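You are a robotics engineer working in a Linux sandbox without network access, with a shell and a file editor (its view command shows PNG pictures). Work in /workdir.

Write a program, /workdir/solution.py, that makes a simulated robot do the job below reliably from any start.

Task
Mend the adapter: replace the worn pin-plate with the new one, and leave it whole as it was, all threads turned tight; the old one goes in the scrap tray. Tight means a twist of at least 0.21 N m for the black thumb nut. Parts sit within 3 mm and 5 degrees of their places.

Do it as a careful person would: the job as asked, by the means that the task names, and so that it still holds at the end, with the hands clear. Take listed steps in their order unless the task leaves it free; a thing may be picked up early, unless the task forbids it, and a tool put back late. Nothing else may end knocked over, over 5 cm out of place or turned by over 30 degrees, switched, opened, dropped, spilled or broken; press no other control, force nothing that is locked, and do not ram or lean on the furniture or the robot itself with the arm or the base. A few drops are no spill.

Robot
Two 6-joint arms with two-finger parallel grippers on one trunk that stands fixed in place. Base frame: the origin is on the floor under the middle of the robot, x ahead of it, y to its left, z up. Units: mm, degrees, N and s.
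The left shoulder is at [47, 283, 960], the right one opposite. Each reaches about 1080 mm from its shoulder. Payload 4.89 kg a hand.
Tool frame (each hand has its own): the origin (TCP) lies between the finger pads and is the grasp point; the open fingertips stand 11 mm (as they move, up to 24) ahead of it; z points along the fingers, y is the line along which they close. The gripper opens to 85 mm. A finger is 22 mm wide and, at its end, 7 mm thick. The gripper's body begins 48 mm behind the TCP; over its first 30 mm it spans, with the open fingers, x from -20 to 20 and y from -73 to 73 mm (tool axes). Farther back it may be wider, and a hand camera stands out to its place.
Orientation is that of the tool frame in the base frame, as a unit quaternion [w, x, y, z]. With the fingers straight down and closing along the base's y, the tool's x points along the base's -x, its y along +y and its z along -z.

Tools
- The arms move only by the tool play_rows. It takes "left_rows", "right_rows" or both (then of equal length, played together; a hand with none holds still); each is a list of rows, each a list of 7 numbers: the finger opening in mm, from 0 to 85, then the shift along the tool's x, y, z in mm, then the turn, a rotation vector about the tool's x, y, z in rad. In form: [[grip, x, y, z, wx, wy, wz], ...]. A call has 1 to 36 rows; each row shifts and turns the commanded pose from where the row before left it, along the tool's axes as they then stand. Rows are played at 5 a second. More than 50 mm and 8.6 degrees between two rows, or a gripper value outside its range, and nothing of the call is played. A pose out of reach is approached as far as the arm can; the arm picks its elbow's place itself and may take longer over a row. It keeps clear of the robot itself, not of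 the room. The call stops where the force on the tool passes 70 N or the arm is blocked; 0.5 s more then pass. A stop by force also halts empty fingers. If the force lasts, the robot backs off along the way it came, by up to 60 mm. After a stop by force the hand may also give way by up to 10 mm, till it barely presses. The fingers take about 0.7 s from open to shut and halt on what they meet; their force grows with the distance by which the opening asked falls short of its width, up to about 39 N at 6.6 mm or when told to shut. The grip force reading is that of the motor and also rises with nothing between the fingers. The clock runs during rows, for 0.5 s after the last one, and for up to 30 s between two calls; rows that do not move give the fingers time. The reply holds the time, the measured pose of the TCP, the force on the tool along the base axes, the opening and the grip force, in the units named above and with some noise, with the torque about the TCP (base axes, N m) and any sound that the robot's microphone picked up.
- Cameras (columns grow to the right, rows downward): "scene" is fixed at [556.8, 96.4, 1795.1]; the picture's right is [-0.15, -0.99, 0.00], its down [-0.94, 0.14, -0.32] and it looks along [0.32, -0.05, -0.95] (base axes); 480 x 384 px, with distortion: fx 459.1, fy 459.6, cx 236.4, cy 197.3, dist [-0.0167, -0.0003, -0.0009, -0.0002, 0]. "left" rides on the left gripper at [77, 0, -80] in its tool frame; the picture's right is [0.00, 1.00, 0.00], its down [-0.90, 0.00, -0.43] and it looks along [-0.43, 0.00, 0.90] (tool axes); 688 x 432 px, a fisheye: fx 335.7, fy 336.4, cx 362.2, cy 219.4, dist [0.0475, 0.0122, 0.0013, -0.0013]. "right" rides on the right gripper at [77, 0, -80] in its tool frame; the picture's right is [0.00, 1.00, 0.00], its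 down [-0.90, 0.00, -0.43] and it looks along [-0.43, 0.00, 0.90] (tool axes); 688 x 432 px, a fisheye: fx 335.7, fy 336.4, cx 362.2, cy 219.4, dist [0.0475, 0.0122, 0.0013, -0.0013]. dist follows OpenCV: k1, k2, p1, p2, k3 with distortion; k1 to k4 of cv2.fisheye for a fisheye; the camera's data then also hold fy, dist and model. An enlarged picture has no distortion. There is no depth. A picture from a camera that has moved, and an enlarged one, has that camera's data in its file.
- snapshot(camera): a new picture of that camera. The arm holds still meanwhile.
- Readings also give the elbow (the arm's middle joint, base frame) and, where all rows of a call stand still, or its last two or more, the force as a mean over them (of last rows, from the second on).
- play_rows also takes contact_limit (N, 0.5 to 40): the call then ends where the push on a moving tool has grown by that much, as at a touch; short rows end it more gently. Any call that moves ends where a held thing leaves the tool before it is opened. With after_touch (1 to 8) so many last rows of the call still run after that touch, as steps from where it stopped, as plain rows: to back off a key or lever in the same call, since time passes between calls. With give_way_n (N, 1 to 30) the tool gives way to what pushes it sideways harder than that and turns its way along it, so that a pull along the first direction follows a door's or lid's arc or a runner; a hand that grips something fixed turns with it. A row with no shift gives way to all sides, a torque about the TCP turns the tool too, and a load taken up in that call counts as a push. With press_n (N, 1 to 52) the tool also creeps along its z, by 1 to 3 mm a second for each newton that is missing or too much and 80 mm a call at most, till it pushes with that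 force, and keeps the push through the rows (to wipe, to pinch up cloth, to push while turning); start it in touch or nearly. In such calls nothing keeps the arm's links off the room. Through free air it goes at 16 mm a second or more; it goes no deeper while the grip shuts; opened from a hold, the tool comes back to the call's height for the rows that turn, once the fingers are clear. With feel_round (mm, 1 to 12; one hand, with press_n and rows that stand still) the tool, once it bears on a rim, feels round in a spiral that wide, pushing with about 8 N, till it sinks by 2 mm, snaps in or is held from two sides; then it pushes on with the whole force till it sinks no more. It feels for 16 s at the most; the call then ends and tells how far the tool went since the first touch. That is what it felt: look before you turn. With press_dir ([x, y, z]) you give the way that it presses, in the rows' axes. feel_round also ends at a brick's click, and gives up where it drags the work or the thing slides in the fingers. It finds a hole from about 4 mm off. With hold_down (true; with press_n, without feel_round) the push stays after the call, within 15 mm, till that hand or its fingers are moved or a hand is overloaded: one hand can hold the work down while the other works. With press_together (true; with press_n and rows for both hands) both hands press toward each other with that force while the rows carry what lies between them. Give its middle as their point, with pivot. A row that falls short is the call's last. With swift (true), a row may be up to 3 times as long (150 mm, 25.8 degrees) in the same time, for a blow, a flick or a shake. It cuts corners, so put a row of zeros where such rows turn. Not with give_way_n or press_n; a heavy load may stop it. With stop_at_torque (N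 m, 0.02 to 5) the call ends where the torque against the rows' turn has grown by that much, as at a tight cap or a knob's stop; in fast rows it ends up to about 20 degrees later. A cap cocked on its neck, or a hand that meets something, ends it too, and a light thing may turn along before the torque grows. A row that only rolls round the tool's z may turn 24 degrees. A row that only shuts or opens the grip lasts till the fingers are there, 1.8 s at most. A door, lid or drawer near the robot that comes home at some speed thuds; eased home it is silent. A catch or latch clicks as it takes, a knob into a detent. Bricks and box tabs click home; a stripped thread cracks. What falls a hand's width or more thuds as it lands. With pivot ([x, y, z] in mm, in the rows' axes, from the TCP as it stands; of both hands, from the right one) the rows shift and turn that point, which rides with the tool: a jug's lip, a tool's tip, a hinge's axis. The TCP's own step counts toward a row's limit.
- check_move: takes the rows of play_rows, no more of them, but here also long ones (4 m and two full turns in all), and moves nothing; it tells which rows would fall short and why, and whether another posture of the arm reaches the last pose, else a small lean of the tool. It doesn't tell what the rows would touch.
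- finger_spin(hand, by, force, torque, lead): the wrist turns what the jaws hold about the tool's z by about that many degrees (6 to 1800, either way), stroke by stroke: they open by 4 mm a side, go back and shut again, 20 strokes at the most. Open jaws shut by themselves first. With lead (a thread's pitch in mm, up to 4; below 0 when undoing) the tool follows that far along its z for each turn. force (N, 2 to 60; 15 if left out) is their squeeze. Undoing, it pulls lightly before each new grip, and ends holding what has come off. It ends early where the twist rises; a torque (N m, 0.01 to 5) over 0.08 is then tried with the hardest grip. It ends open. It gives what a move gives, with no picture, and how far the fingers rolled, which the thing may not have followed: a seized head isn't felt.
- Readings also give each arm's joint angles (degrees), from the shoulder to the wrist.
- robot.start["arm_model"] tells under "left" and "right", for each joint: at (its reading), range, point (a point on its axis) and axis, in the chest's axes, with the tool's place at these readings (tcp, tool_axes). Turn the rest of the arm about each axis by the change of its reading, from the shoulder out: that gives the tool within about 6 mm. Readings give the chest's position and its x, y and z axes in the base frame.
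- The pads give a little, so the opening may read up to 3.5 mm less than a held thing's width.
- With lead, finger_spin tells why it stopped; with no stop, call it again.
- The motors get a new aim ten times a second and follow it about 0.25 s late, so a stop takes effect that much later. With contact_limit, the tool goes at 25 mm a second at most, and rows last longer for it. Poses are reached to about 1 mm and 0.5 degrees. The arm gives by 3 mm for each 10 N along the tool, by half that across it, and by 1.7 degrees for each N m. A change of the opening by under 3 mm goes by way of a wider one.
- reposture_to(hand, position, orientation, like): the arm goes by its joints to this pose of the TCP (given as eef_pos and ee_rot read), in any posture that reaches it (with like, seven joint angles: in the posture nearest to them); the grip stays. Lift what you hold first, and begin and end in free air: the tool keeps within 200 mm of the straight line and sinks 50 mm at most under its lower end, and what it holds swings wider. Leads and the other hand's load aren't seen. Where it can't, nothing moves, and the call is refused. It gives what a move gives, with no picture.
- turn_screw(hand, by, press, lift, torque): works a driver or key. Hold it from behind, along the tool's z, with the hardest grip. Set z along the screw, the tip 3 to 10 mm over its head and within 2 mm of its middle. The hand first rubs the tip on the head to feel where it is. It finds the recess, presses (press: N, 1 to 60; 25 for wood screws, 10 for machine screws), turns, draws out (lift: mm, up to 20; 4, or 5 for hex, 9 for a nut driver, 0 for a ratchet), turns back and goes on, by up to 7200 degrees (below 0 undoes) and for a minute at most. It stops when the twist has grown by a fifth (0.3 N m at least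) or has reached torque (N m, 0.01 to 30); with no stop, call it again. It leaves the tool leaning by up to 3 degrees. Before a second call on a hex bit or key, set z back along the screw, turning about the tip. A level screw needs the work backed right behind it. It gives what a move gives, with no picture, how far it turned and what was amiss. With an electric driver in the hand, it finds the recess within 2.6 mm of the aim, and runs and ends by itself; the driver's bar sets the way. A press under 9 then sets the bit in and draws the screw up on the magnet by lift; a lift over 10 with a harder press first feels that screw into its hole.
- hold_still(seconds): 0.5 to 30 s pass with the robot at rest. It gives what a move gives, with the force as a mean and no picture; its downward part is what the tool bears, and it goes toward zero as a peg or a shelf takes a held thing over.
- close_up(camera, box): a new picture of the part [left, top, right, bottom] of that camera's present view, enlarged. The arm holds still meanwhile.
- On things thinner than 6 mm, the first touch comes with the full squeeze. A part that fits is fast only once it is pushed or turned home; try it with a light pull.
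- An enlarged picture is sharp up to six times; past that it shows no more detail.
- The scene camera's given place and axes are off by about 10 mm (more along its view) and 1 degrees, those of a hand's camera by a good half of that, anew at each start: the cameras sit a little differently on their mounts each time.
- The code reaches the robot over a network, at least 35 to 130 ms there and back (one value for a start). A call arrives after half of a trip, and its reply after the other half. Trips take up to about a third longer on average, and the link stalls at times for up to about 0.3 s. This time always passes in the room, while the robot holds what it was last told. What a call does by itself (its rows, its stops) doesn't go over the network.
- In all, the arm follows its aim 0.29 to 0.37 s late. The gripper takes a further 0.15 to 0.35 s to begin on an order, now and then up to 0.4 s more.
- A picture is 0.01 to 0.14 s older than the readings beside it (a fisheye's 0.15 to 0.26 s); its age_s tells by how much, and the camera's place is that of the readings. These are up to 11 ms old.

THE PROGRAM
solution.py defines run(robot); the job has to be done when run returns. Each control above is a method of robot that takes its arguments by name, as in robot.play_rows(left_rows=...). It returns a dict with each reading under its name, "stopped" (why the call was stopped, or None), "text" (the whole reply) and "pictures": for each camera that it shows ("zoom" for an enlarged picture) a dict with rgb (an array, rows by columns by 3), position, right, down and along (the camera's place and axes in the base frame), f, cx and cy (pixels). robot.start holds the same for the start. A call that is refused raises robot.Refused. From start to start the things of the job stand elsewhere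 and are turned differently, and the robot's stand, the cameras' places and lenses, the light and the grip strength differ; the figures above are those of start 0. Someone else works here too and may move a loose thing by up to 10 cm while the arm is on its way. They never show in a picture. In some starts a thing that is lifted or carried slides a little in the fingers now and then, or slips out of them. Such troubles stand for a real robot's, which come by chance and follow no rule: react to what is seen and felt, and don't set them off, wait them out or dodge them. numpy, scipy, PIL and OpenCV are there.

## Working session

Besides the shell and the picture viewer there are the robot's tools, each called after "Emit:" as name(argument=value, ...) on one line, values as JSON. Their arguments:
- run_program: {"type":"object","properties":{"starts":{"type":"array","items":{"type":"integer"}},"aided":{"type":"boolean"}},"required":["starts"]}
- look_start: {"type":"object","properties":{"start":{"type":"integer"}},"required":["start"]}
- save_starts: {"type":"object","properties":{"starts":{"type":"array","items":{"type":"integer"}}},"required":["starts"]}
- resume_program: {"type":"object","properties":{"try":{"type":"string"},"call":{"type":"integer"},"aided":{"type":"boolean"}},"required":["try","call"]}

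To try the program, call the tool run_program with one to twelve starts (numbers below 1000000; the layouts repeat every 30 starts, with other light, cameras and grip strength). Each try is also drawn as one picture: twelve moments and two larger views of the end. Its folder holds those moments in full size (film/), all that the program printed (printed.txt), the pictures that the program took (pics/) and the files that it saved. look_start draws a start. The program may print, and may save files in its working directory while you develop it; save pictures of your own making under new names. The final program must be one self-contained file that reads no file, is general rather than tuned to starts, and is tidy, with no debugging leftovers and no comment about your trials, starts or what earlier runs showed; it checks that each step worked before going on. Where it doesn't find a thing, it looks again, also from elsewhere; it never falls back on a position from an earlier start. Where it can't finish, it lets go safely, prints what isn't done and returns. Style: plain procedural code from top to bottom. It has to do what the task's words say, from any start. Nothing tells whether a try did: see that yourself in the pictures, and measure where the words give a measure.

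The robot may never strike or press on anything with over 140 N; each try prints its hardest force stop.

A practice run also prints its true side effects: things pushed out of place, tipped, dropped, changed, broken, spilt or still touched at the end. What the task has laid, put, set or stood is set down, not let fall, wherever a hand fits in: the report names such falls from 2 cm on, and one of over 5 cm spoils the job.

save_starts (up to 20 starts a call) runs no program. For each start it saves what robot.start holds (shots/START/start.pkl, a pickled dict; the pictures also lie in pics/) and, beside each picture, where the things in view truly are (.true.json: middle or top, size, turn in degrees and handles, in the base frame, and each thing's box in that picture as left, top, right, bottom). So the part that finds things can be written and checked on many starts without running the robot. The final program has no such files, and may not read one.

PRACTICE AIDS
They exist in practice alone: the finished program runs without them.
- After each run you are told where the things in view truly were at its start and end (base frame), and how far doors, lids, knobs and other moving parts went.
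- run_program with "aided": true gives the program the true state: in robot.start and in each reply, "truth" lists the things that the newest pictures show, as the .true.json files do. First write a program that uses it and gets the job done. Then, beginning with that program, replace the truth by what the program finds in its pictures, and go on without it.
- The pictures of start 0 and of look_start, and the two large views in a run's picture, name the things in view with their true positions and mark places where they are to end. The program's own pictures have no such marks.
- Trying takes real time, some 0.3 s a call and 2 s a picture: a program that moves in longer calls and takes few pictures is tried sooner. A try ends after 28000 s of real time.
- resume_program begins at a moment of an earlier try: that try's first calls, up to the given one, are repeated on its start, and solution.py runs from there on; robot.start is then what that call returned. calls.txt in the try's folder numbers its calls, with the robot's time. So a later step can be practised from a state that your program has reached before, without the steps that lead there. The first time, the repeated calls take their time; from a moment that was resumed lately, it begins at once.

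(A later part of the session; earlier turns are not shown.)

Emit:
run_program(starts=[1,2,4,5,9,11,17,21,24,26], aided=true)

```text
start 1: the program ran to its end; ended at 823 s after 395 calls; force stops 0; side effects: none; picture: runs/027_start1/film.png
truly, at the start (base frame, mm): pin-plate middle [934.0, 302.0, 751.0], turned 131.0 degrees; white guide plate middle [885.0, 105.0, 811.0], turned -90.0 degrees; green reference board middle [885.0, 105.0, 819.0], turned -90.0 degrees; red hold-down bridge middle [885.0, 105.0, 828.0], turned -90.0 degrees; black thumb nut middle [885.0, 161.0, 852.0], turned -90.0 degrees; black thumb nut middle [885.0, 49.0, 852.0], turned -90.0 degrees; worn pin-plate middle [885.0, 105.0, 801.0], turned -90.0 degrees; scrap tray top [895.0, -205.0, 744.0], turned -90.0 degrees; adapter base middle [883.0, 105.0, 798.0], turned -90.0 degrees
truly, at the end (base frame, mm): pin-plate middle [1008.0, 111.0, 751.0], turned -99.0 degrees; white guide plate middle [827.0, 481.0, 749.0], turned -90.0 degrees; green reference board middle [716.0, 370.0, 747.0], turned -90.0 degrees; red hold-down bridge middle [759.0, 219.0, 756.0], turned -90.0 degrees; black thumb nut middle [836.0, 271.0, 748.0], turned -161.0 degrees; black thumb nut middle [804.0, 347.0, 748.0], turned -156.0 degrees; worn pin-plate middle [735.0, -45.0, 751.0], turned -90.0 degrees; scrap tray top [895.0, -205.0, 744.0], turned -90.0 degrees
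Trying again: the guide plate has slipped out of the fingers.
Trying again: the fingers have missed the guide plate.
Trying again: the new pin-plate has slipped out of the fingers.
Trying again: the fingers cannot get at the new pin-plate.
Trying again: the fingers cannot get at the new pin-plate.
Trying again: the fingers cannot get at the new pin-plate.
Trying again: the fingers cannot get at the new pin-plate.
Trying again: the fingers cannot get at the new pin-plate.
Trying again: the fingers cannot get at the new pin-plate.
Trying again: the fingers cannot get at the new pin-plate.
Trying again: the fingers cannot get at the new pin-plate.
Trying again: the fingers cannot get at the new pin-plate.
Trying again: the fingers cannot get at the new pin-plate.
Trying again: the fingers cannot get at the new pin-plate.
Trying again: the fingers cannot get at the new pin-plate.
Trying again: the fingers cannot get at the new pin-plate.
Stopped: the new pin-plate could not be put in place. Not done: fit the new pin-plate; fit the guide plate; fit the board; fit the bridge; fit the second nut; fit the first nut; pass the worn pin-plate to the other hand; check the adapter; put the worn pin-plate in the scrap tray

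start 2: the program ran to its end; ended at 1213 s after 574 calls; force stops 0; side effects: none; picture: runs/027_start2/film.png
truly, at the start (base frame, mm): pin-plate middle [821.0, 242.0, 751.0], turned 88.0 degrees; white guide plate middle [835.0, 55.0, 811.0], turned -90.0 degrees; green reference board middle [835.0, 55.0, 819.0], turned -90.0 degrees; red hold-down bridge middle [835.0, 55.0, 828.0], turned -90.0 degrees; black thumb nut middle [835.0, 111.0, 852.0], turned -90.0 degrees; black thumb nut middle [835.0, -1.0, 852.0], turned -90.0 degrees; worn pin-plate middle [835.0, 55.0, 801.0], turned -90.0 degrees; scrap tray top [845.0, -255.0, 744.0], turned -90.0 degrees; white weighing cup middle [360.0, 660.0, 930.0], turned 0.0 degrees
truly, at the end (base frame, mm): pin-plate middle [835.0, 55.0, 801.0], turned -90.0 degrees; white guide plate middle [835.0, 55.0, 811.0], turned -90.0 degrees; green reference board middle [835.0, 56.0, 819.0], turned -91.0 degrees; red hold-down bridge middle [835.0, 56.0, 828.0], turned -90.0 degrees; black thumb nut middle [835.0, 111.0, 852.0], turned -44.0 degrees; black thumb nut middle [835.0, -1.0, 852.0], turned -37.0 degrees; worn pin-plate middle [844.0, -255.0, 755.0], turned -90.0 degrees; scrap tray top [845.0, -255.0, 744.0], turned -90.0 degrees
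Trying again: the guide plate has slipped out of the fingers.
Trying again: the fingers cannot get at the board.
Trying again: the fingers cannot get at the guide plate.
Trying again: the fingers cannot get at the board.
Trying again: the fingers cannot get at the board.
Trying again: the fingers cannot get at the board.
Trying again: the second nut has slipped out of the fingers.
The second nut takes 0.37 N m.
The first nut takes 0.35 N m.
The adapter is mended and tight, and the worn pin-plate is in the scrap tray.

start 4: the program ran to its end; ended at 1025 s after 467 calls; force stops 0; side effects: none; picture: runs/027_start4/film.png
truly, at the start (base frame, mm): pin-plate middle [718.0, 218.0, 751.0], turned -173.0 degrees; white guide plate middle [835.0, 105.0, 811.0], turned -90.0 degrees; green reference board middle [835.0, 105.0, 819.0], turned -90.0 degrees; red hold-down bridge middle [835.0, 105.0, 828.0], turned -90.0 degrees; black thumb nut middle [835.0, 161.0, 852.0], turned -90.0 degrees; black thumb nut middle [835.0, 49.0, 852.0], turned -90.0 degrees; worn pin-plate middle [835.0, 105.0, 801.0], turned -90.0 degrees; scrap tray top [845.0, -205.0, 744.0], turned -90.0 degrees
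truly, at the end (base frame, mm): pin-plate middle [835.0, 105.0, 801.0], turned -90.0 degrees; white guide plate middle [836.0, 105.0, 811.0], turned -90.0 degrees; green reference board middle [835.0, 105.0, 819.0], turned -90.0 degrees; red hold-down bridge middle [835.0, 105.0, 828.0], turned -90.0 degrees; black thumb nut middle [835.0, 161.0, 852.0], turned -48.0 degrees; black thumb nut middle [835.0, 49.0, 852.0], turned -43.0 degrees; worn pin-plate middle [846.0, -205.0, 755.0], turned -90.0 degrees; scrap tray top [845.0, -205.0, 744.0], turned -90.0 degrees
Trying again: the guide plate has slipped out of the fingers.
The second nut takes 0.43 N m.
The first nut takes 0.42 N m.
Trying again: the worn pin-plate has slipped out of the fingers.
The adapter is mended and tight, and the worn pin-plate is in the scrap tray.

start 5: the program ran to its end; ended at 1006 s after 478 calls; force stops 0; side effects: none; picture: runs/027_start5/film.png
truly, at the start (base frame, mm): pin-plate middle [800.0, 265.0, 751.0], turned 131.0 degrees; white guide plate middle [835.0, 105.0, 811.0], turned -90.0 degrees; green reference board middle [835.0, 105.0, 819.0], turned -90.0 degrees; red hold-down bridge middle [835.0, 105.0, 828.0], turned -90.0 degrees; black thumb nut middle [835.0, 161.0, 852.0], turned -90.0 degrees; black thumb nut middle [835.0, 49.0, 852.0], turned -90.0 degrees; worn pin-plate middle [835.0, 105.0, 801.0], turned -90.0 degrees; scrap tray top [845.0, -205.0, 744.0], turned -90.0 degrees; scrap tray middle [845.0, -205.0, 757.0], turned -90.0 degrees
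truly, at the end (base frame, mm): pin-plate middle [835.0, 105.0, 801.0], turned -90.0 degrees; white guide plate middle [835.0, 105.0, 811.0], turned -90.0 degrees; green reference board middle [835.0, 106.0, 819.0], turned -90.0 degrees; red hold-down bridge middle [834.0, 105.0, 828.0], turned -90.0 degrees; black thumb nut middle [835.0, 161.0, 852.0], turned 15.0 degrees; black thumb nut middle [835.0, 49.0, 852.0], turned -57.0 degrees; worn pin-plate middle [845.0, -203.0, 755.0], turned -90.0 degrees; scrap tray top [845.0, -205.0, 744.0], turned -90.0 degrees
Trying again: the guide plate has slipped out of the fingers.
Trying again: the new pin-plate has slipped out of the fingers.
The second nut takes 0.40 N m.
The first nut takes 0.40 N m.
The adapter is mended and tight, and the worn pin-plate is in the scrap tray.

start 9: the program ran to its end; ended at 1099 s after 506 calls; force stops 0; side effects: none; picture: runs/027_start9/film.png
truly, at the start (base frame, mm): pin-plate middle [852.0, 474.0, 751.0], turned -168.0 degrees; white guide plate middle [885.0, 155.0, 811.0], turned -90.0 degrees; green reference board middle [885.0, 155.0, 819.0], turned -90.0 degrees; red hold-down bridge middle [885.0, 155.0, 828.0], turned -90.0 degrees; black thumb nut middle [885.0, 211.0, 852.0], turned -90.0 degrees; black thumb nut middle [885.0, 99.0, 852.0], turned -90.0 degrees; worn pin-plate middle [885.0, 155.0, 801.0], turned -90.0 degrees; scrap tray top [895.0, -155.0, 744.0], turned -90.0 degrees; white weighing cup middle [410.0, 760.0, 930.0], turned 0.0 degrees
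truly, at the end (base frame, mm): pin-plate middle [884.0, 155.0, 801.0], turned -90.0 degrees; white guide plate middle [884.0, 156.0, 811.0], turned -90.0 degrees; green reference board middle [884.0, 156.0, 819.0], turned -90.0 degrees; red hold-down bridge middle [885.0, 155.0, 828.0], turned -90.0 degrees; black thumb nut middle [885.0, 211.0, 852.0], turned -45.0 degrees; black thumb nut middle [885.0, 99.0, 852.0], turned -53.0 degrees; worn pin-plate middle [895.0, -157.0, 755.0], turned -90.0 degrees; scrap tray top [895.0, -155.0, 744.0], turned -90.0 degrees
Trying again: the worn pin-plate has slipped out of the fingers.
Trying again: the new pin-plate has slipped out of the fingers.
The second nut takes 0.42 N m.
The first nut takes 0.36 N m.
Trying again: the fingers cannot get at the worn pin-plate.
The adapter is mended and tight, and the worn pin-plate is in the scrap tray.

start 11: the program ran to its end; ended at 952 s after 448 calls; force stops 0; side effects: none; picture: runs/027_start11/film.png
truly, at the start (base frame, mm): pin-plate middle [775.0, 268.0, 751.0], turned -97.0 degrees; white guide plate middle [835.0, 105.0, 811.0], turned -90.0 degrees; green reference board middle [835.0, 105.0, 819.0], turned -90.0 degrees; red hold-down bridge middle [835.0, 105.0, 828.0], turned -90.0 degrees; black thumb nut middle [835.0, 161.0, 852.0], turned -90.0 degrees; black thumb nut middle [835.0, 49.0, 852.0], turned -90.0 degrees; worn pin-plate middle [835.0, 105.0, 801.0], turned -90.0 degrees; scrap tray top [845.0, -205.0, 744.0], turned -90.0 degrees; adapter base middle [833.0, 105.0, 798.0], turned -90.0 degrees; scrap tray middle [845.0, -205.0, 757.0], turned -90.0 degrees
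truly, at the end (base frame, mm): pin-plate middle [835.0, 106.0, 801.0], turned -90.0 degrees; white guide plate middle [835.0, 106.0, 811.0], turned -90.0 degrees; green reference board middle [835.0, 106.0, 819.0], turned -90.0 degrees; red hold-down bridge middle [835.0, 106.0, 828.0], turned -90.0 degrees; black thumb nut middle [835.0, 161.0, 852.0], turned 144.0 degrees; black thumb nut middle [835.0, 49.0, 852.0], turned -21.0 degrees; worn pin-plate middle [845.0, -204.0, 755.0], turned -90.0 degrees; scrap tray top [845.0, -205.0, 744.0], turned -90.0 degrees
Trying again: the first nut has slipped out of the fingers.
Trying again: the second nut has slipped out of the fingers.
The second nut takes 0.35 N m.
The first nut takes 0.39 N m.
The adapter is mended and tight, and the worn pin-plate is in the scrap tray.

start 17: the program ran to its end; ended at 1032 s after 475 calls; force stops 0; side effects: none; picture: runs/027_start17/film.png
truly, at the start (base frame, mm): pin-plate middle [803.0, 296.0, 751.0], turned -167.0 degrees; white guide plate middle [835.0, 155.0, 811.0], turned -90.0 degrees; green reference board middle [835.0, 155.0, 819.0], turned -90.0 degrees; red hold-down bridge middle [835.0, 155.0, 828.0], turned -90.0 degrees; black thumb nut middle [835.0, 211.0, 852.0], turned -90.0 degrees; black thumb nut middle [835.0, 99.0, 852.0], turned -90.0 degrees; worn pin-plate middle [835.0, 155.0, 801.0], turned -90.0 degrees; scrap tray top [845.0, -155.0, 744.0], turned -90.0 degrees
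truly, at the end (base frame, mm): pin-plate middle [835.0, 155.0, 801.0], turned -90.0 degrees; white guide plate middle [835.0, 155.0, 811.0], turned -89.0 degrees; green reference board middle [835.0, 155.0, 819.0], turned -90.0 degrees; red hold-down bridge middle [835.0, 155.0, 828.0], turned -90.0 degrees; black thumb nut middle [835.0, 211.0, 852.0], turned -49.0 degrees; black thumb nut middle [836.0, 99.0, 852.0], turned -46.0 degrees; worn pin-plate middle [844.0, -158.0, 755.0], turned -90.0 degrees; scrap tray top [845.0, -155.0, 744.0], turned -90.0 degrees
The second nut takes 0.36 N m.
Trying again: the first nut has slipped out of the fingers.
The first nut takes 0.40 N m.
Trying again: the worn pin-plate has slipped out of the fingers.
The adapter is mended and tight, and the worn pin-plate is in the scrap tray.

start 21: the program ran to its end; ended at 1119 s after 519 calls; force stops 0; side effects: none; picture: runs/027_start21/film.png
truly, at the start (base frame, mm): pin-plate middle [815.0, 344.0, 751.0], turned -50.0 degrees; white guide plate middle [885.0, 105.0, 811.0], turned -90.0 degrees; green reference board middle [885.0, 105.0, 819.0], turned -90.0 degrees; red hold-down bridge middle [885.0, 105.0, 828.0], turned -90.0 degrees; black thumb nut middle [885.0, 161.0, 852.0], turned -90.0 degrees; black thumb nut middle [885.0, 49.0, 852.0], turned -90.0 degrees; worn pin-plate middle [885.0, 105.0, 801.0], turned -90.0 degrees; scrap tray top [895.0, -205.0, 744.0], turned -90.0 degrees; white weighing cup middle [410.0, 710.0, 930.0], turned 0.0 degrees
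truly, at the end (base frame, mm): pin-plate middle [891.0, 109.0, 801.0], turned -95.0 degrees; white guide plate middle [891.0, 108.0, 811.0], turned -95.0 degrees; green reference board middle [892.0, 108.0, 819.0], turned -95.0 degrees; red hold-down bridge middle [892.0, 109.0, 828.0], turned 85.0 degrees; black thumb nut middle [897.0, 164.0, 852.0], turned 65.0 degrees; black thumb nut middle [887.0, 53.0, 852.0], turned -119.0 degrees; worn pin-plate middle [896.0, -204.0, 755.0], turned -90.0 degrees; scrap tray top [895.0, -205.0, 744.0], turned -90.0 degrees
Trying again: the first nut has slipped out of the fingers.
Trying again: the bridge has slipped out of the fingers.
The second nut takes 0.38 N m.
The first nut takes 0.38 N m.
Trying again: the worn pin-plate has slipped out of the fingers.
The adapter is mended and tight, and the worn pin-plate is in the scrap tray.

start 24: the program ran to its end; ended at 1037 s after 494 calls; force stops 0; side effects: none; picture: runs/027_start24/film.png
truly, at the start (base frame, mm): pin-plate middle [802.0, 416.0, 751.0], turned -160.0 degrees; white guide plate middle [885.0, 105.0, 811.0], turned -90.0 degrees; green reference board middle [885.0, 105.0, 819.0], turned -90.0 degrees; red hold-down bridge middle [885.0, 105.0, 828.0], turned -90.0 degrees; black thumb nut middle [885.0, 161.0, 852.0], turned -90.0 degrees; black thumb nut middle [885.0, 49.0, 852.0], turned -90.0 degrees; worn pin-plate middle [885.0, 105.0, 801.0], turned -90.0 degrees; scrap tray top [895.0, -205.0, 744.0], turned -90.0 degrees
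truly, at the end (base frame, mm): pin-plate middle [886.0, 105.0, 801.0], turned -90.0 degrees; white guide plate middle [885.0, 105.0, 811.0], turned -90.0 degrees; green reference board middle [885.0, 106.0, 819.0], turned -90.0 degrees; red hold-down bridge middle [885.0, 105.0, 828.0], turned -90.0 degrees; black thumb nut middle [885.0, 161.0, 852.0], turned -47.0 degrees; black thumb nut middle [885.0, 49.0, 852.0], turned -22.0 degrees; worn pin-plate middle [872.0, -184.0, 755.0], turned -91.0 degrees; scrap tray top [895.0, -205.0, 744.0], turned -90.0 degrees
Trying again: the guide plate has slipped out of the fingers.
Trying again: the second nut has slipped out of the fingers.
The second nut takes 0.36 N m.
The first nut takes 0.39 N m.
Trying again: the worn pin-plate has slipped out of the fingers.
Stopped: the worn pin-plate is nowhere to be seen. Not done: put the worn pin-plate in the scrap tray

start 26: the program ran to its end; ended at 2291 s after 1023 calls; force stops 0; side effects: ad worn was dropped, not set down; picture: runs/027_start26/film.png
truly, at the start (base frame, mm): pin-plate middle [853.0, 435.0, 751.0], turned -12.0 degrees; white guide plate middle [885.0, 105.0, 811.0], turned -90.0 degrees; green reference board middle [885.0, 105.0, 819.0], turned -90.0 degrees; red hold-down bridge middle [885.0, 105.0, 828.0], turned -90.0 degrees; black thumb nut middle [885.0, 161.0, 852.0], turned -90.0 degrees; black thumb nut middle [885.0, 49.0, 852.0], turned -90.0 degrees; worn pin-plate middle [885.0, 105.0, 801.0], turned -90.0 degrees; scrap tray top [895.0, -205.0, 744.0], turned -90.0 degrees
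truly, at the end (base frame, mm): pin-plate middle [885.0, 105.0, 801.0], turned -90.0 degrees; white guide plate middle [886.0, 105.0, 811.0], turned -90.0 degrees; green reference board middle [886.0, 105.0, 819.0], turned -90.0 degrees; red hold-down bridge middle [885.0, 106.0, 828.0], turned -90.0 degrees; black thumb nut middle [885.0, 161.0, 852.0], turned -47.0 degrees; black thumb nut middle [885.0, 49.0, 852.0], turned -56.0 degrees; worn pin-plate middle [764.0, 34.0, 751.0], turned -102.0 degrees; scrap tray top [895.0, -205.0, 744.0], turned -90.0 degrees
Trying again: the guide plate has slipped out of the fingers.
The second nut takes 0.41 N m.
The first nut takes 0.40 N m.
Trying again: the worn pin-plate has slipped out of the fingers.
Trying again: the worn pin-plate is not to be seen.
Trying again: the worn pin-plate is not to be seen.
Trying again: the worn pin-plate is not to be seen.
Trying again: the worn pin-plate is not to be seen.
Trying again: the worn pin-plate is not to be seen.
Trying again: the worn pin-plate is not to be seen.
Trying again: the worn pin-plate is not to be seen.
Trying again: the worn pin-plate is not to be seen.
Trying again: the worn pin-plate is not to be seen.
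Trying again: the worn pin-plate is not to be seen.
Trying again: the worn pin-plate is not to be seen.
Trying again: the worn pin-plate is not to be seen.
Trying again: the worn pin-plate is not to be seen.
Stopped: the worn pin-plate could not be put in place. Not done: put the worn pin-plate in the scrap tray
```

```bash
cd /workdir && ls && wc -l src/*.py && cat src/a_geom.py src/b_vision.py
```

```text
dev
pics
runs
shots
solution.py
src
src_v1
src_v2
src_v3
src_v4
start0
  336 src/a_geom.py
  153 src/b_vision.py
  183 src/c_motion.py
  363 src/d_find.py
  403 src/e_handle.py
  103 src/f_job.py
 1541 total
"""Replace the worn pin-plate of the board adapter and put the old one in the scrap tray.

Things are located by fitting their outlines to pictures from the hand cameras, whose mounts
are measured first. A pose is a 4 x 4 matrix; lengths are in mm and angles in degrees.
"""
from contextlib import suppress
from functools import lru_cache
from itertools import product

import cv2
import numpy as np
from numpy.linalg import inv, norm
from scipy.ndimage import map_coordinates
from scipy.optimize import minimize
from scipy.spatial import KDTree
from scipy.spatial.transform import Rotation

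WORKER, HELPER = 'left', 'right'    # the hand on the adapter's side, and that on the tray's
RESTS = {WORKER: (600, 380, 1080), HELPER: (550, -380, 1080)}
LOOKOUTS = {WORKER: ((750, 280), (750, 50), (780, 480), (640, 250)),
            HELPER: ((800, -200), (740, -20), (640, -200))}
BENCH_GUESS = 740.0      # usual bench height; the real one is measured
POST_X = 56.0            # the posts stand this far from the adapter's middle
POST_TOP = 115.0
TRAY_FLOOR = 4.0
THREAD = 7.0             # how far a nut runs on its thread
PITCH = 1.25
ARM_LENGTH = 817.0       # upper arm and forearm together
WRIST_LINK = 100.0       # between two joints of the wrist
HAND_LENGTH = 242.0      # from the last of them to the TCP
WRIST = 167.0            # how far the wrist is rolled either way
TWIST_AIM = 0.34         # N m
TWIST_ENOUGH = 0.27      # N m: the 0.21 asked for, and the sensor's noise
CLEAR = 10.0             # kept over other things on the way
HOVER = 25.0             # the last look before a grip is taken from this much higher
FINGER_PLAY = 11.0       # the fingers open this much wider than what they take
WORK_ROOM = 400.0        # the hands work no farther than this from the adapter
MOVED = 135.0            # a thing that someone has moved is sought within this distance
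GOOD_FIT = 0.6           # share of a thing's outline that a picture has to confirm
SURE_FIT = 0.7           # the same for a thing that could be anywhere

# The least and the most of hue, saturation and brightness, once the bench has its usual colour.
BENCH_COLOUR = (105, 126, 150)
COLOURS = {'bench': ((195, 0.19, 75), (232, 0.5, 400)), 'white': ((-60, 0, 95), (300, 0.17, 400)),
           'red': ((-20, 0.42, 50), (6, 1, 400)), 'brown': ((4, 0.18, 45), (38, 0.7, 400)),
           'yellow': ((39, 0.25, 90), (70, 1, 400)), 'green': ((120, 0.22, 40), (185, 1, 400)),
           'grey': ((-60, 0, 0), (300, 0.29, 92)), 'black': ((-60, 0, 0), (300, 0.36, 68))}
DARK = ['black', 'grey']
CELL = 2.5               # the size of a cell in the map of the bench
MAP = np.dstack(np.meshgrid(np.arange(450, 1150, CELL), np.arange(-500, 800, CELL)))
UP = np.array([0.0, 0.0, 1.0])

world = {}


class Trouble(Exception):
    """A step has not worked."""


class DeadEnd(Trouble):
    """A step has not worked, and another try would be useless or unsafe."""


# ---------------------------------------------------------------- geometry

def pose(shift=(0, 0, 0), turn=(0, 0, 0)):
    """The pose with this position and this rotation vector."""
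    matrix = np.eye(4)
    matrix[:3, :3] = cv2.Rodrigues(np.radians(np.array(turn, float)))[0]
    matrix[:3, 3] = shift
    return matrix


def turn_of(matrix):
    return Rotation.from_matrix(matrix[:3, :3]).as_rotvec(degrees=True)


def heading_of(vector):
    return np.degrees(np.arctan2(vector[1], vector[0]))


def yaw_of(matrix):
    return heading_of(matrix[:, 0])


def tilt_of(matrix):
    return np.degrees(np.arccos(np.clip(matrix[2, 2], -1, 1)))


def raised(matrix, height):
    return pose((0, 0, height)) @ matrix


def apply(matrix, points):
    return np.asarray(points, float) @ matrix[:3, :3].T + matrix[:3, 3]


def unit(vectors):
    return vectors / np.maximum(norm(vectors, axis=-1, keepdims=True), 1e-9)


def turn_between(one, other):
    """The shortest rotation vector that takes one direction to the other."""
    normal = np.cross(one, other)
    return unit(normal) * np.degrees(np.arctan2(norm(normal), np.dot(one, other)))


def agree(one, other, shift, angle):
    """Whether two poses differ by less than this shift and this angle."""
    change = inv(one) @ other
    return norm(change[:3, 3]) < shift and norm(turn_of(change)) < angle


def prism(polygon, low, high, bevel):
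    """A convex solid: its corners, its face planes and points along its edges.

    Each edge point comes with the edge's direction and the normals of its two faces.
    """
    count = len(polygon)
    foot, top = np.c_[polygon, np.full(count, low)], np.c_[polygon, np.full(count, high)]
    sides = unit(np.cross(np.roll(foot, -1, 0) - foot, UP))
    edges = []
    for i in range(count):
        j = (i + 1) % count
        for a, b, other in ((top[i], top[j], UP), (foot[i], foot[j], -UP),
                            (foot[j], top[j], sides[j])):
            steps = max(1, round(norm(b - a) / 2.5))
            edges += [(a + (b - a) * (k + 0.5) / steps, unit(b - a), sides[i], other)
                      for k in range(steps)]
    return {'corners': np.r_[foot, top], 'normals': np.r_[sides, [UP, -UP]], 'bevel': bevel,
            'offsets': np.r_[np.sum(sides * foot, 1), high, -low], 'edges': np.array(edges)}


def block(xs, ys, zs, bevel=0.3):
    (x0, x1), (y0, y1) = sorted(xs), sorted(ys)
    return prism(np.array([[x0, y0], [x1, y0], [x1, y1], [x0, y1]], float), *zs, bevel)


def circle(count):
    angles = np.arange(count) * 2 * np.pi / count
    return np.c_[np.cos(angles), np.sin(angles)]


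def rod(middle, radius, zs, sides=8, bevel=0.0):
    return prism(middle + circle(sides) * radius / np.cos(np.pi / sides), *zs, bevel)


def bores(zs, *holes):
    """Points on the rims of holes given as (x, y, radius), each with the rim's direction."""
    return np.array([((x + radius * c, y + radius * s, z), (-s, c, 0))
                     for x, y, radius in holes for z in zs for c, s in circle(round(3 * radius))]
                    ).reshape(-1, 2, 3)


# Each thing in its own frame: the origin under its middle, x toward the post with the collar.
# body: the solids that have its colours; extras: its other solids; seat: its place on the base;
# entry: the height over its seat from which it is free; holds: the pose and the size of boxes
# that the fingers can take across their y; slant: how it leans when it stands on end;
# dark: where it is black.
PIN_BLOCK = block((-68, 68), (-20, 20), (38, 50))
PIN_PLATE = {'body': [block((-70, 70), (-25, 25), (0, 12))], 'extras': [],
             'rims': bores((0, 12), (POST_X, 0, 7.0), (-POST_X, 0, 4.8)),
             'seat': (0, 0, 50), 'entry': POST_TOP - 50,
             'holds': [(pose((0, 0, 6)), (140, 50, 12))]}
NUT = {'body': [rod((0, 0), 14.6, (5, 16), 32, 0.8), rod((0, 0), 8, (0, 5), 16)], 'extras': [],
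       'rims': bores((0, 16), (0, 0, 4.3)), 'colours': DARK, 'dark': [rod((0, 0), 15, (0, 16))],
       'entry': POST_TOP - 104, 'holds': [(pose((0, 0, 10.5)), (0, 29.5, 11))]}
THINGS = {
    'base': {'body': [block((-90, 90), (-57.5, 57.5), (3, 38), 2.5)],
             'extras': [PIN_BLOCK] + [rod((x, 0), 4, (50, POST_TOP)) for x in (POST_X, -POST_X)],
             'rims': bores(()), 'colours': ['white', 'red', 'green'], 'dark': [PIN_BLOCK],
             'seat': (0, 0, 0)},
    'worn pin-plate': dict(PIN_PLATE, colours=['brown'], dark=[rod((0, 0), 18, (12, 22))]),
    'new pin-plate': dict(PIN_PLATE, colours=['yellow']),
    'guide plate': {'body': [block((-70.3, 70.3), (-27.2, 27.2), (0, 10))], 'extras': [],
                    'rims': bores((0, 10), (POST_X, 0, 6.7), (-POST_X, 0, 4.8)),
                    'colours': ['white', 'green'], 'seat': (0, 0, 62), 'entry': POST_TOP - 62,
                    'holds': [(pose((0, 0, 5)), (140, 54, 10))]},
    'board': {'body': [block((-34.1, 34.1), (-22, 22), (0, 1.6))],
              'extras': [block((-12, 12), (-13, 9), (1.6, 13.6), 0.8),
                         block((22, 30), (12, 19), (1.6, 2.8)),
                         block((-33, -26), (8, 20), (1.6, 7.6))],
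              'rims': bores((0, 1.6), (28, -15.5, 2.8), (-28, -15.5, 2.8)), 'colours': ['green'],
              'seat': (0, 0, 72), 'entry': 8, 'holds': [(pose((0, -2, 7.6)), (24, 22, 12))]},
    'bridge': {'body': [block((-70, 70), (-12, 12), (22, 32), 0.6),
                        block((44, 68), (-12, 12), (0, 22), 0.6),
                        block((-68, -44), (-12, 12), (0, 22), 0.6)], 'extras': [],
               'rims': bores((0, 32), (POST_X, 0, 5.2), (-POST_X, 0, 5.2)), 'colours': ['red'],
               'seat': (0, 0, 72), 'entry': POST_TOP - 72, 'slant': 2 / 22,
               'dark': [block((-44, 44), (-12, 12), (0, 22))],
               'holds': [(pose((0, 0, 27)), (140, 24, 10)),
                         (pose((POST_X, 0, 16), (90, 0, 0)), (24, 32, 24)),
                         (pose((-POST_X, 0, 16), (90, 0, 0)), (24, 32, 24))]},
    'first nut': dict(NUT, seat=(POST_X, 0, 104)),
    'second nut': dict(NUT, seat=(-POST_X, 0, 104)),
    'scrap tray': {'body': [block((-100, 100), (-60, 60), (0, 35), 1.5)], 'extras': [],
                   'rims': bores(()), 'colours': ['red']},
}
TRAY_SHELL = [block((-100, 100), (-60, 60), (0, TRAY_FLOOR)),
              block((-100, 100), (56, 60), (0, 35)), block((-100, 100), (-60, -56), (0, 35)),
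              block((96, 100), (-60, 60), (0, 35)), block((-100, -96), (-60, 60), (0, 35))]
HAND_AND_CAMERA = [block((-45, 45), (-45, 45), (-180, -80)),
                   block((20, 110), (-30, 30), (-130, -55))]
NUTS = ('first nut', 'second nut')
AS_FOUND = ('base', 'worn pin-plate', 'guide plate', 'board', 'bridge') + NUTS
MENDED = ('base', 'new pin-plate', 'guide plate', 'board', 'bridge') + NUTS[::-1]


def solids_of(name):
    """The solids that give a thing its outline."""
    return THINGS[name]['body'] + THINGS[name]['extras']


def matter_of(name):
    """The solids of a thing that stand in the way of a look or a finger."""
    return TRAY_SHELL if name == 'scrap tray' else solids_of(name)


def corners_of(solids):
    return np.vstack([solid['corners'] for solid in solids])


def points_on(solids):
    """Points along all edges of these solids."""
    return np.vstack([solid['edges'][:, 0] for solid in solids])


def points_of(name, at):
    return apply(at, points_on(matter_of(name)))


def middle_of(name):
    corners = corners_of(THINGS[name]['body'])
    return (corners.min(0) + corners.max(0)) / 2


def fingertip(opening):
    """How far the fingertips stand ahead of the TCP; they swing on links as they shut."""
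    return np.sqrt(57.5 ** 2 - (opening / 2 - 5.5) ** 2) - 33.0


@lru_cache
def finger_solids(opening):
    tip, gap = fingertip(opening), opening / 2
    return [block((-wide, wide), (side * gap, side * (gap + thick)), zs)
            for side in (1, -1)
            for wide, thick, zs in ((11, 8, (tip - 10, tip)), (11, 15, (tip - 32, tip - 10)),
                                    (20, max(31, 62 - gap), (-80, tip - 32)))]


def hand_solids(opening):
    return finger_solids(opening) + HAND_AND_CAMERA


def depths_in(solids, at, points):
    """How deep each point lies in solids that have this pose; below zero if it is outside."""
    local = apply(inv(at), points)
    return np.max([(solid['offsets'] - local @ solid['normals'].T).min(1) for solid in solids], 0)


def shaded(points, eye, solid, grown):
    """Which points the solid, grown by that much, hides from the eye (all in its frame)."""
    room = solid['offsets'] + grown - solid['normals'] @ eye
    rate = (points - eye) @ solid['normals'].T
    crossing = room / np.where(np.abs(rate) < 1e-9, 1e-9, rate)
    enters = np.where(rate <= -1e-9, crossing, 0).max(1)
    leaves = np.where(rate > -1e-9, crossing, 1).min(1)
    return enters < np.minimum(leaves, 1)


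# ---------------------------------------------------------------- where things are

def carrier_of(name):
    return 'guide plate' if name == 'board' else 'base'


def seat_of(name):
    """Where a part belongs, going by the part whose posts or pins locate it."""
    carrier = carrier_of(name)
    return world['at'][carrier] @ pose(np.subtract(THINGS[name]['seat'], THINGS[carrier]['seat']))


def height_over(name, place):
    return world['at'][name][2, 3] - place[2, 3]


def is_mounted(name):
    """Whether a part is on its posts or pins, at whatever height."""
    if 'entry' not in THINGS[name] or carrier_of(name) not in world['at']:
        return False
    off = inv(seat_of(name)) @ world['at'][name]
    return bool(norm(off[:2, 3]) < 4 and -4 < off[2, 3] < THINGS[name]['entry'] - 1
                and tilt_of(off) < 15)


def is_seated(name):
    """Whether a part lies right down in its place; which way a round or even one points is free."""
    at, seat = world['at'][name], seat_of(name)
    yaws = {'bridge': (0, 180), **dict.fromkeys(NUTS, [yaw_of(inv(seat) @ at)])}.get(name, [0])
    return any(agree(at, seat @ pose(turn=(0, 0, yaw)), 2.5, 4) for yaw in yaws)


def lies_flat(name):
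    at = world['at'][name]
    return tilt_of(at) < 4 and abs(at[2, 3] - world['bench']) < 2.5


def with_riders(name, at):
    """The poses of a thing and of all that is mounted on it, once it has this pose."""
    poses = {name: at}
    for rider, place in world['at'].items():
        if carrier_of(rider) == name and is_mounted(rider):
            poses.update(with_riders(rider, at @ inv(world['at'][name]) @ place))
    return poses


def others_than(name):
    """The poses of all known things but this one and its riders."""
    skipped = with_riders(name, np.eye(4))
    return {other: at for other, at in world['at'].items() if other not in skipped}


def obstacles(name):
    return np.vstack([np.empty((0, 3))] + [points_of(*pair) for pair in others_than(name).items()])


def depths_round(name, points):
    """How deep each point lies in the bench or in the things round the named one."""
    depths = [depths_in(matter_of(other), at, points) for other, at in others_than(name).items()]
    return np.max([world['bench'] - points[:, 2]] + depths, 0)


def overlap(name, solids, at):
    """How deep solids at this pose and what is round the named thing reach into each other."""
    return max(depths_round(name, apply(at, points_on(solids))).max(),
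               depths_in(solids, at, obstacles(name)).max())
# ---------------------------------------------------------------- fitting things to pictures

def camera_of(view):
    return view['tool'] @ world['mount'][view['hand']]


def project(view, points, camera=None):
    """The pixels at which the view shows these points."""
    camera = camera_of(view) if camera is None else camera
    local = (points - camera[:3, 3]) @ camera[:3, :3]
    if view.get('model') == 'fisheye':
        aside = np.maximum(norm(local[:, :2], axis=1), 1e-9)
        angle = np.minimum(np.arctan2(aside, local[:, 2]), 1.4)
        scale = angle * np.polyval(np.r_[view['dist'][::-1], 1], angle ** 2) / aside
    else:
        scale = 1 / np.maximum(local[:, 2], 1.0)
    focal = np.array([view['f'], view.get('fy', view['f'])])
    return local[:, :2] * scale[:, None] * focal + [view['cx'], view['cy']]


def in_sight(view, points, scene):
    """Which points lie in the picture, hidden neither by the fingers nor by a solid thing."""
    eye = camera_of(view)[:3, 3]
    pixels = project(view, points)
    seen = np.all((pixels > 4) & (pixels < np.array(view['rgb'].shape[1::-1]) - 5), axis=1)
    screens = [(view['tool'], view['fingers'], 1.0)]
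    screens += [(at, matter_of(name), -0.7) for name, at in scene.items()]
    for at, solids, grown in screens:
        local = apply(inv(at), np.r_[points, [eye]])
        for solid in solids:
            seen &= ~shaded(local[:-1], local[-1], solid, grown)
    return seen


def contour(view, name, scene):
    """The visible points of a thing's outline and rims, with their normals in the picture.

    If the view asks for it, the edges between two visible faces count as well.
    """
    at, rims = scene[name], THINGS[name]['rims']
    eye = apply(inv(at), camera_of(view)[:3, 3])
    points, ways = [rims[:, 0]], [rims[:, 1]]
    for solid in solids_of(name):
        point, way, one, two = solid['edges'].transpose(1, 0, 2)
        sight = eye - point
        faces = np.sum([np.sum(one * sight, 1) > 0, np.sum(two * sight, 1) > 0], 0)
        shown = faces > 0 if view.get('all edges') else faces == 1
        out = unit(np.cross(way, sight))
        out *= np.sign(np.sum(out * (one + two), 1))[:, None]
        inset = (one + two) / (1 + np.sum(one * two, 1))[:, None]
        points.append((point + solid['bevel'] * (out - inset))[shown])
        ways.append(way[shown])
    points, ways = np.vstack(points), np.vstack(ways)
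    seen = in_sight(view, apply(at, points), scene)
    points, ahead = apply(at, points[seen]), apply(at, points[seen] + 0.1 * ways[seen])
    along = unit(project(view, ahead) - project(view, points))
    return points, along[:, ::-1] * [1, -1]


def nearest_edges(view, pixels, normals, reach):
    """How far along each normal the picture has an edge, and whether it has one at all."""
    steps = np.arange(-reach - 1.5, reach + 1.6, 0.5)
    profile = 0
    for aside in (-2, 0, 2):
        start = pixels + aside * normals[:, ::-1] * [1, -1]
        grid = (start[:, None] + steps[:, None] * normals[:, None]).astype(np.float32)
        profile += cv2.remap(view['smooth'], grid, None, cv2.INTER_CUBIC,
                             borderMode=cv2.BORDER_REPLICATE) / 3
    slope = norm(profile[:, 2:] - profile[:, :-2], axis=2)
    before, here, after = slope[:, :-2], slope[:, 1:-1], slope[:, 2:]
    steps = steps[2:-2]
    peaks = (here >= before) & (here > after) & (here > 0.02)
    merit = peaks * here * np.exp(-(steps / reach) ** 2)
    rows, best = np.arange(len(pixels)), merit.argmax(1)
    before, here, after = before[rows, best], here[rows, best], after[rows, best]
    fine = 0.25 * (after - before) / np.maximum(2 * here - before - after, 1e-9)
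    return steps[best] + np.clip(fine, -0.25, 0.25), peaks[rows, best]


def match_edges(views, names, scene, reach):
    """For each view: the outline points, their normals, the edges found and which were found."""
    matches = []
    for view in views:
        points, normals = map(np.vstack, zip(*[contour(view, name, scene) for name in names]))
        if len(points):
            pixels = project(view, points)
            offsets, found = nearest_edges(view, pixels, normals, reach)
            matches.append((view, points, normals, pixels + offsets[:, None] * normals, found))
    return matches


def support(views, guess):
    """The share of the guessed outline that lies on edges, in the direction where it is least."""
    expected, confirmed = np.eye(2) * 2, np.zeros((2, 2))
    for _, _, normals, _, found in match_edges(views, list(guess), {**world['at'], **guess}, 2):
        expected += normals.T @ normals
        confirmed += normals[found].T @ normals[found]
    return np.linalg.eigvals(inv(expected) @ confirmed).real.min()


def fit_edges(views, guess, freedom, reaches, mount_freedom=(0,) * 6):
    """Move the guessed things, as one, till their outline lies on the pictures' edges.

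    freedom says how far the first thing may be off, along and about the axes of the room or,
    if it is held, of the tool. With mount_freedom the camera's place on its hand is corrected
    as well. Edges are sought within each of the reaches in turn. Returns the new poses.
    """
    hand, first = views[0]['hand'], next(iter(guess))
    axes = turn_of(views[0]['tool']) * (world['held'].get(hand) == first)
    pivot, mount = pose(apply(guess[first], middle_of(first)), axes), world['mount'][hand]
    spread = np.r_[freedom, mount_freedom].astype(float)
    basis = np.diag(spread)[spread > 0]
    amounts = np.zeros(len(basis))

    def changes(values):
        change = values @ basis
        return (pivot @ pose(change[:3], change[3:6]) @ inv(pivot),
                mount @ pose(change[6:9], change[9:]))

    def misses(values, matches, undo):
        shift, camera = changes(values)
        return np.concatenate([
            np.sum((project(view, apply(shift @ undo, points), view['tool'] @ camera) - edges)
                   * normals, 1)[found] for view, points, normals, edges, found in matches])

    fitted = guess
    for reach in reaches:
        undo = inv(changes(amounts)[0])
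        matches = match_edges(views, list(guess), {**world['at'], **fitted}, reach)
        if not matches:
            break
        miss = misses(amounts, matches, undo)
        slopes = np.array([(misses(amounts + nudge, matches, undo) - miss) / 1e-4
                           for nudge in np.eye(len(basis)) * 1e-4])
        step = np.zeros(len(basis))
        for tolerance in np.geomspace(reach, reach / 5, 8):
            weighted = slopes / (1 + ((miss + step @ slopes) / tolerance) ** 2) ** 2 / 8
            step = -np.linalg.solve(weighted @ slopes.T + np.eye(len(basis)),
                                    weighted @ miss + amounts)
        amounts += step
        shift, world['mount'][hand] = changes(amounts)
        fitted = {name: shift @ at for name, at in guess.items()}
    return fitted


def best_fit(view, guesses, freedom):
    """The support and the poses of whichever guess can be brought to fit the picture best."""
    fits = [fit_edges([view], guess, freedom, reaches)
            for guess in guesses for reaches in ((6, 3, 2), (28, 20, 12, 6, 3, 2))]
    return max(((support([view], fit), fit) for fit in fits), key=lambda pair: pair[0],
               default=(0, {}))
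```

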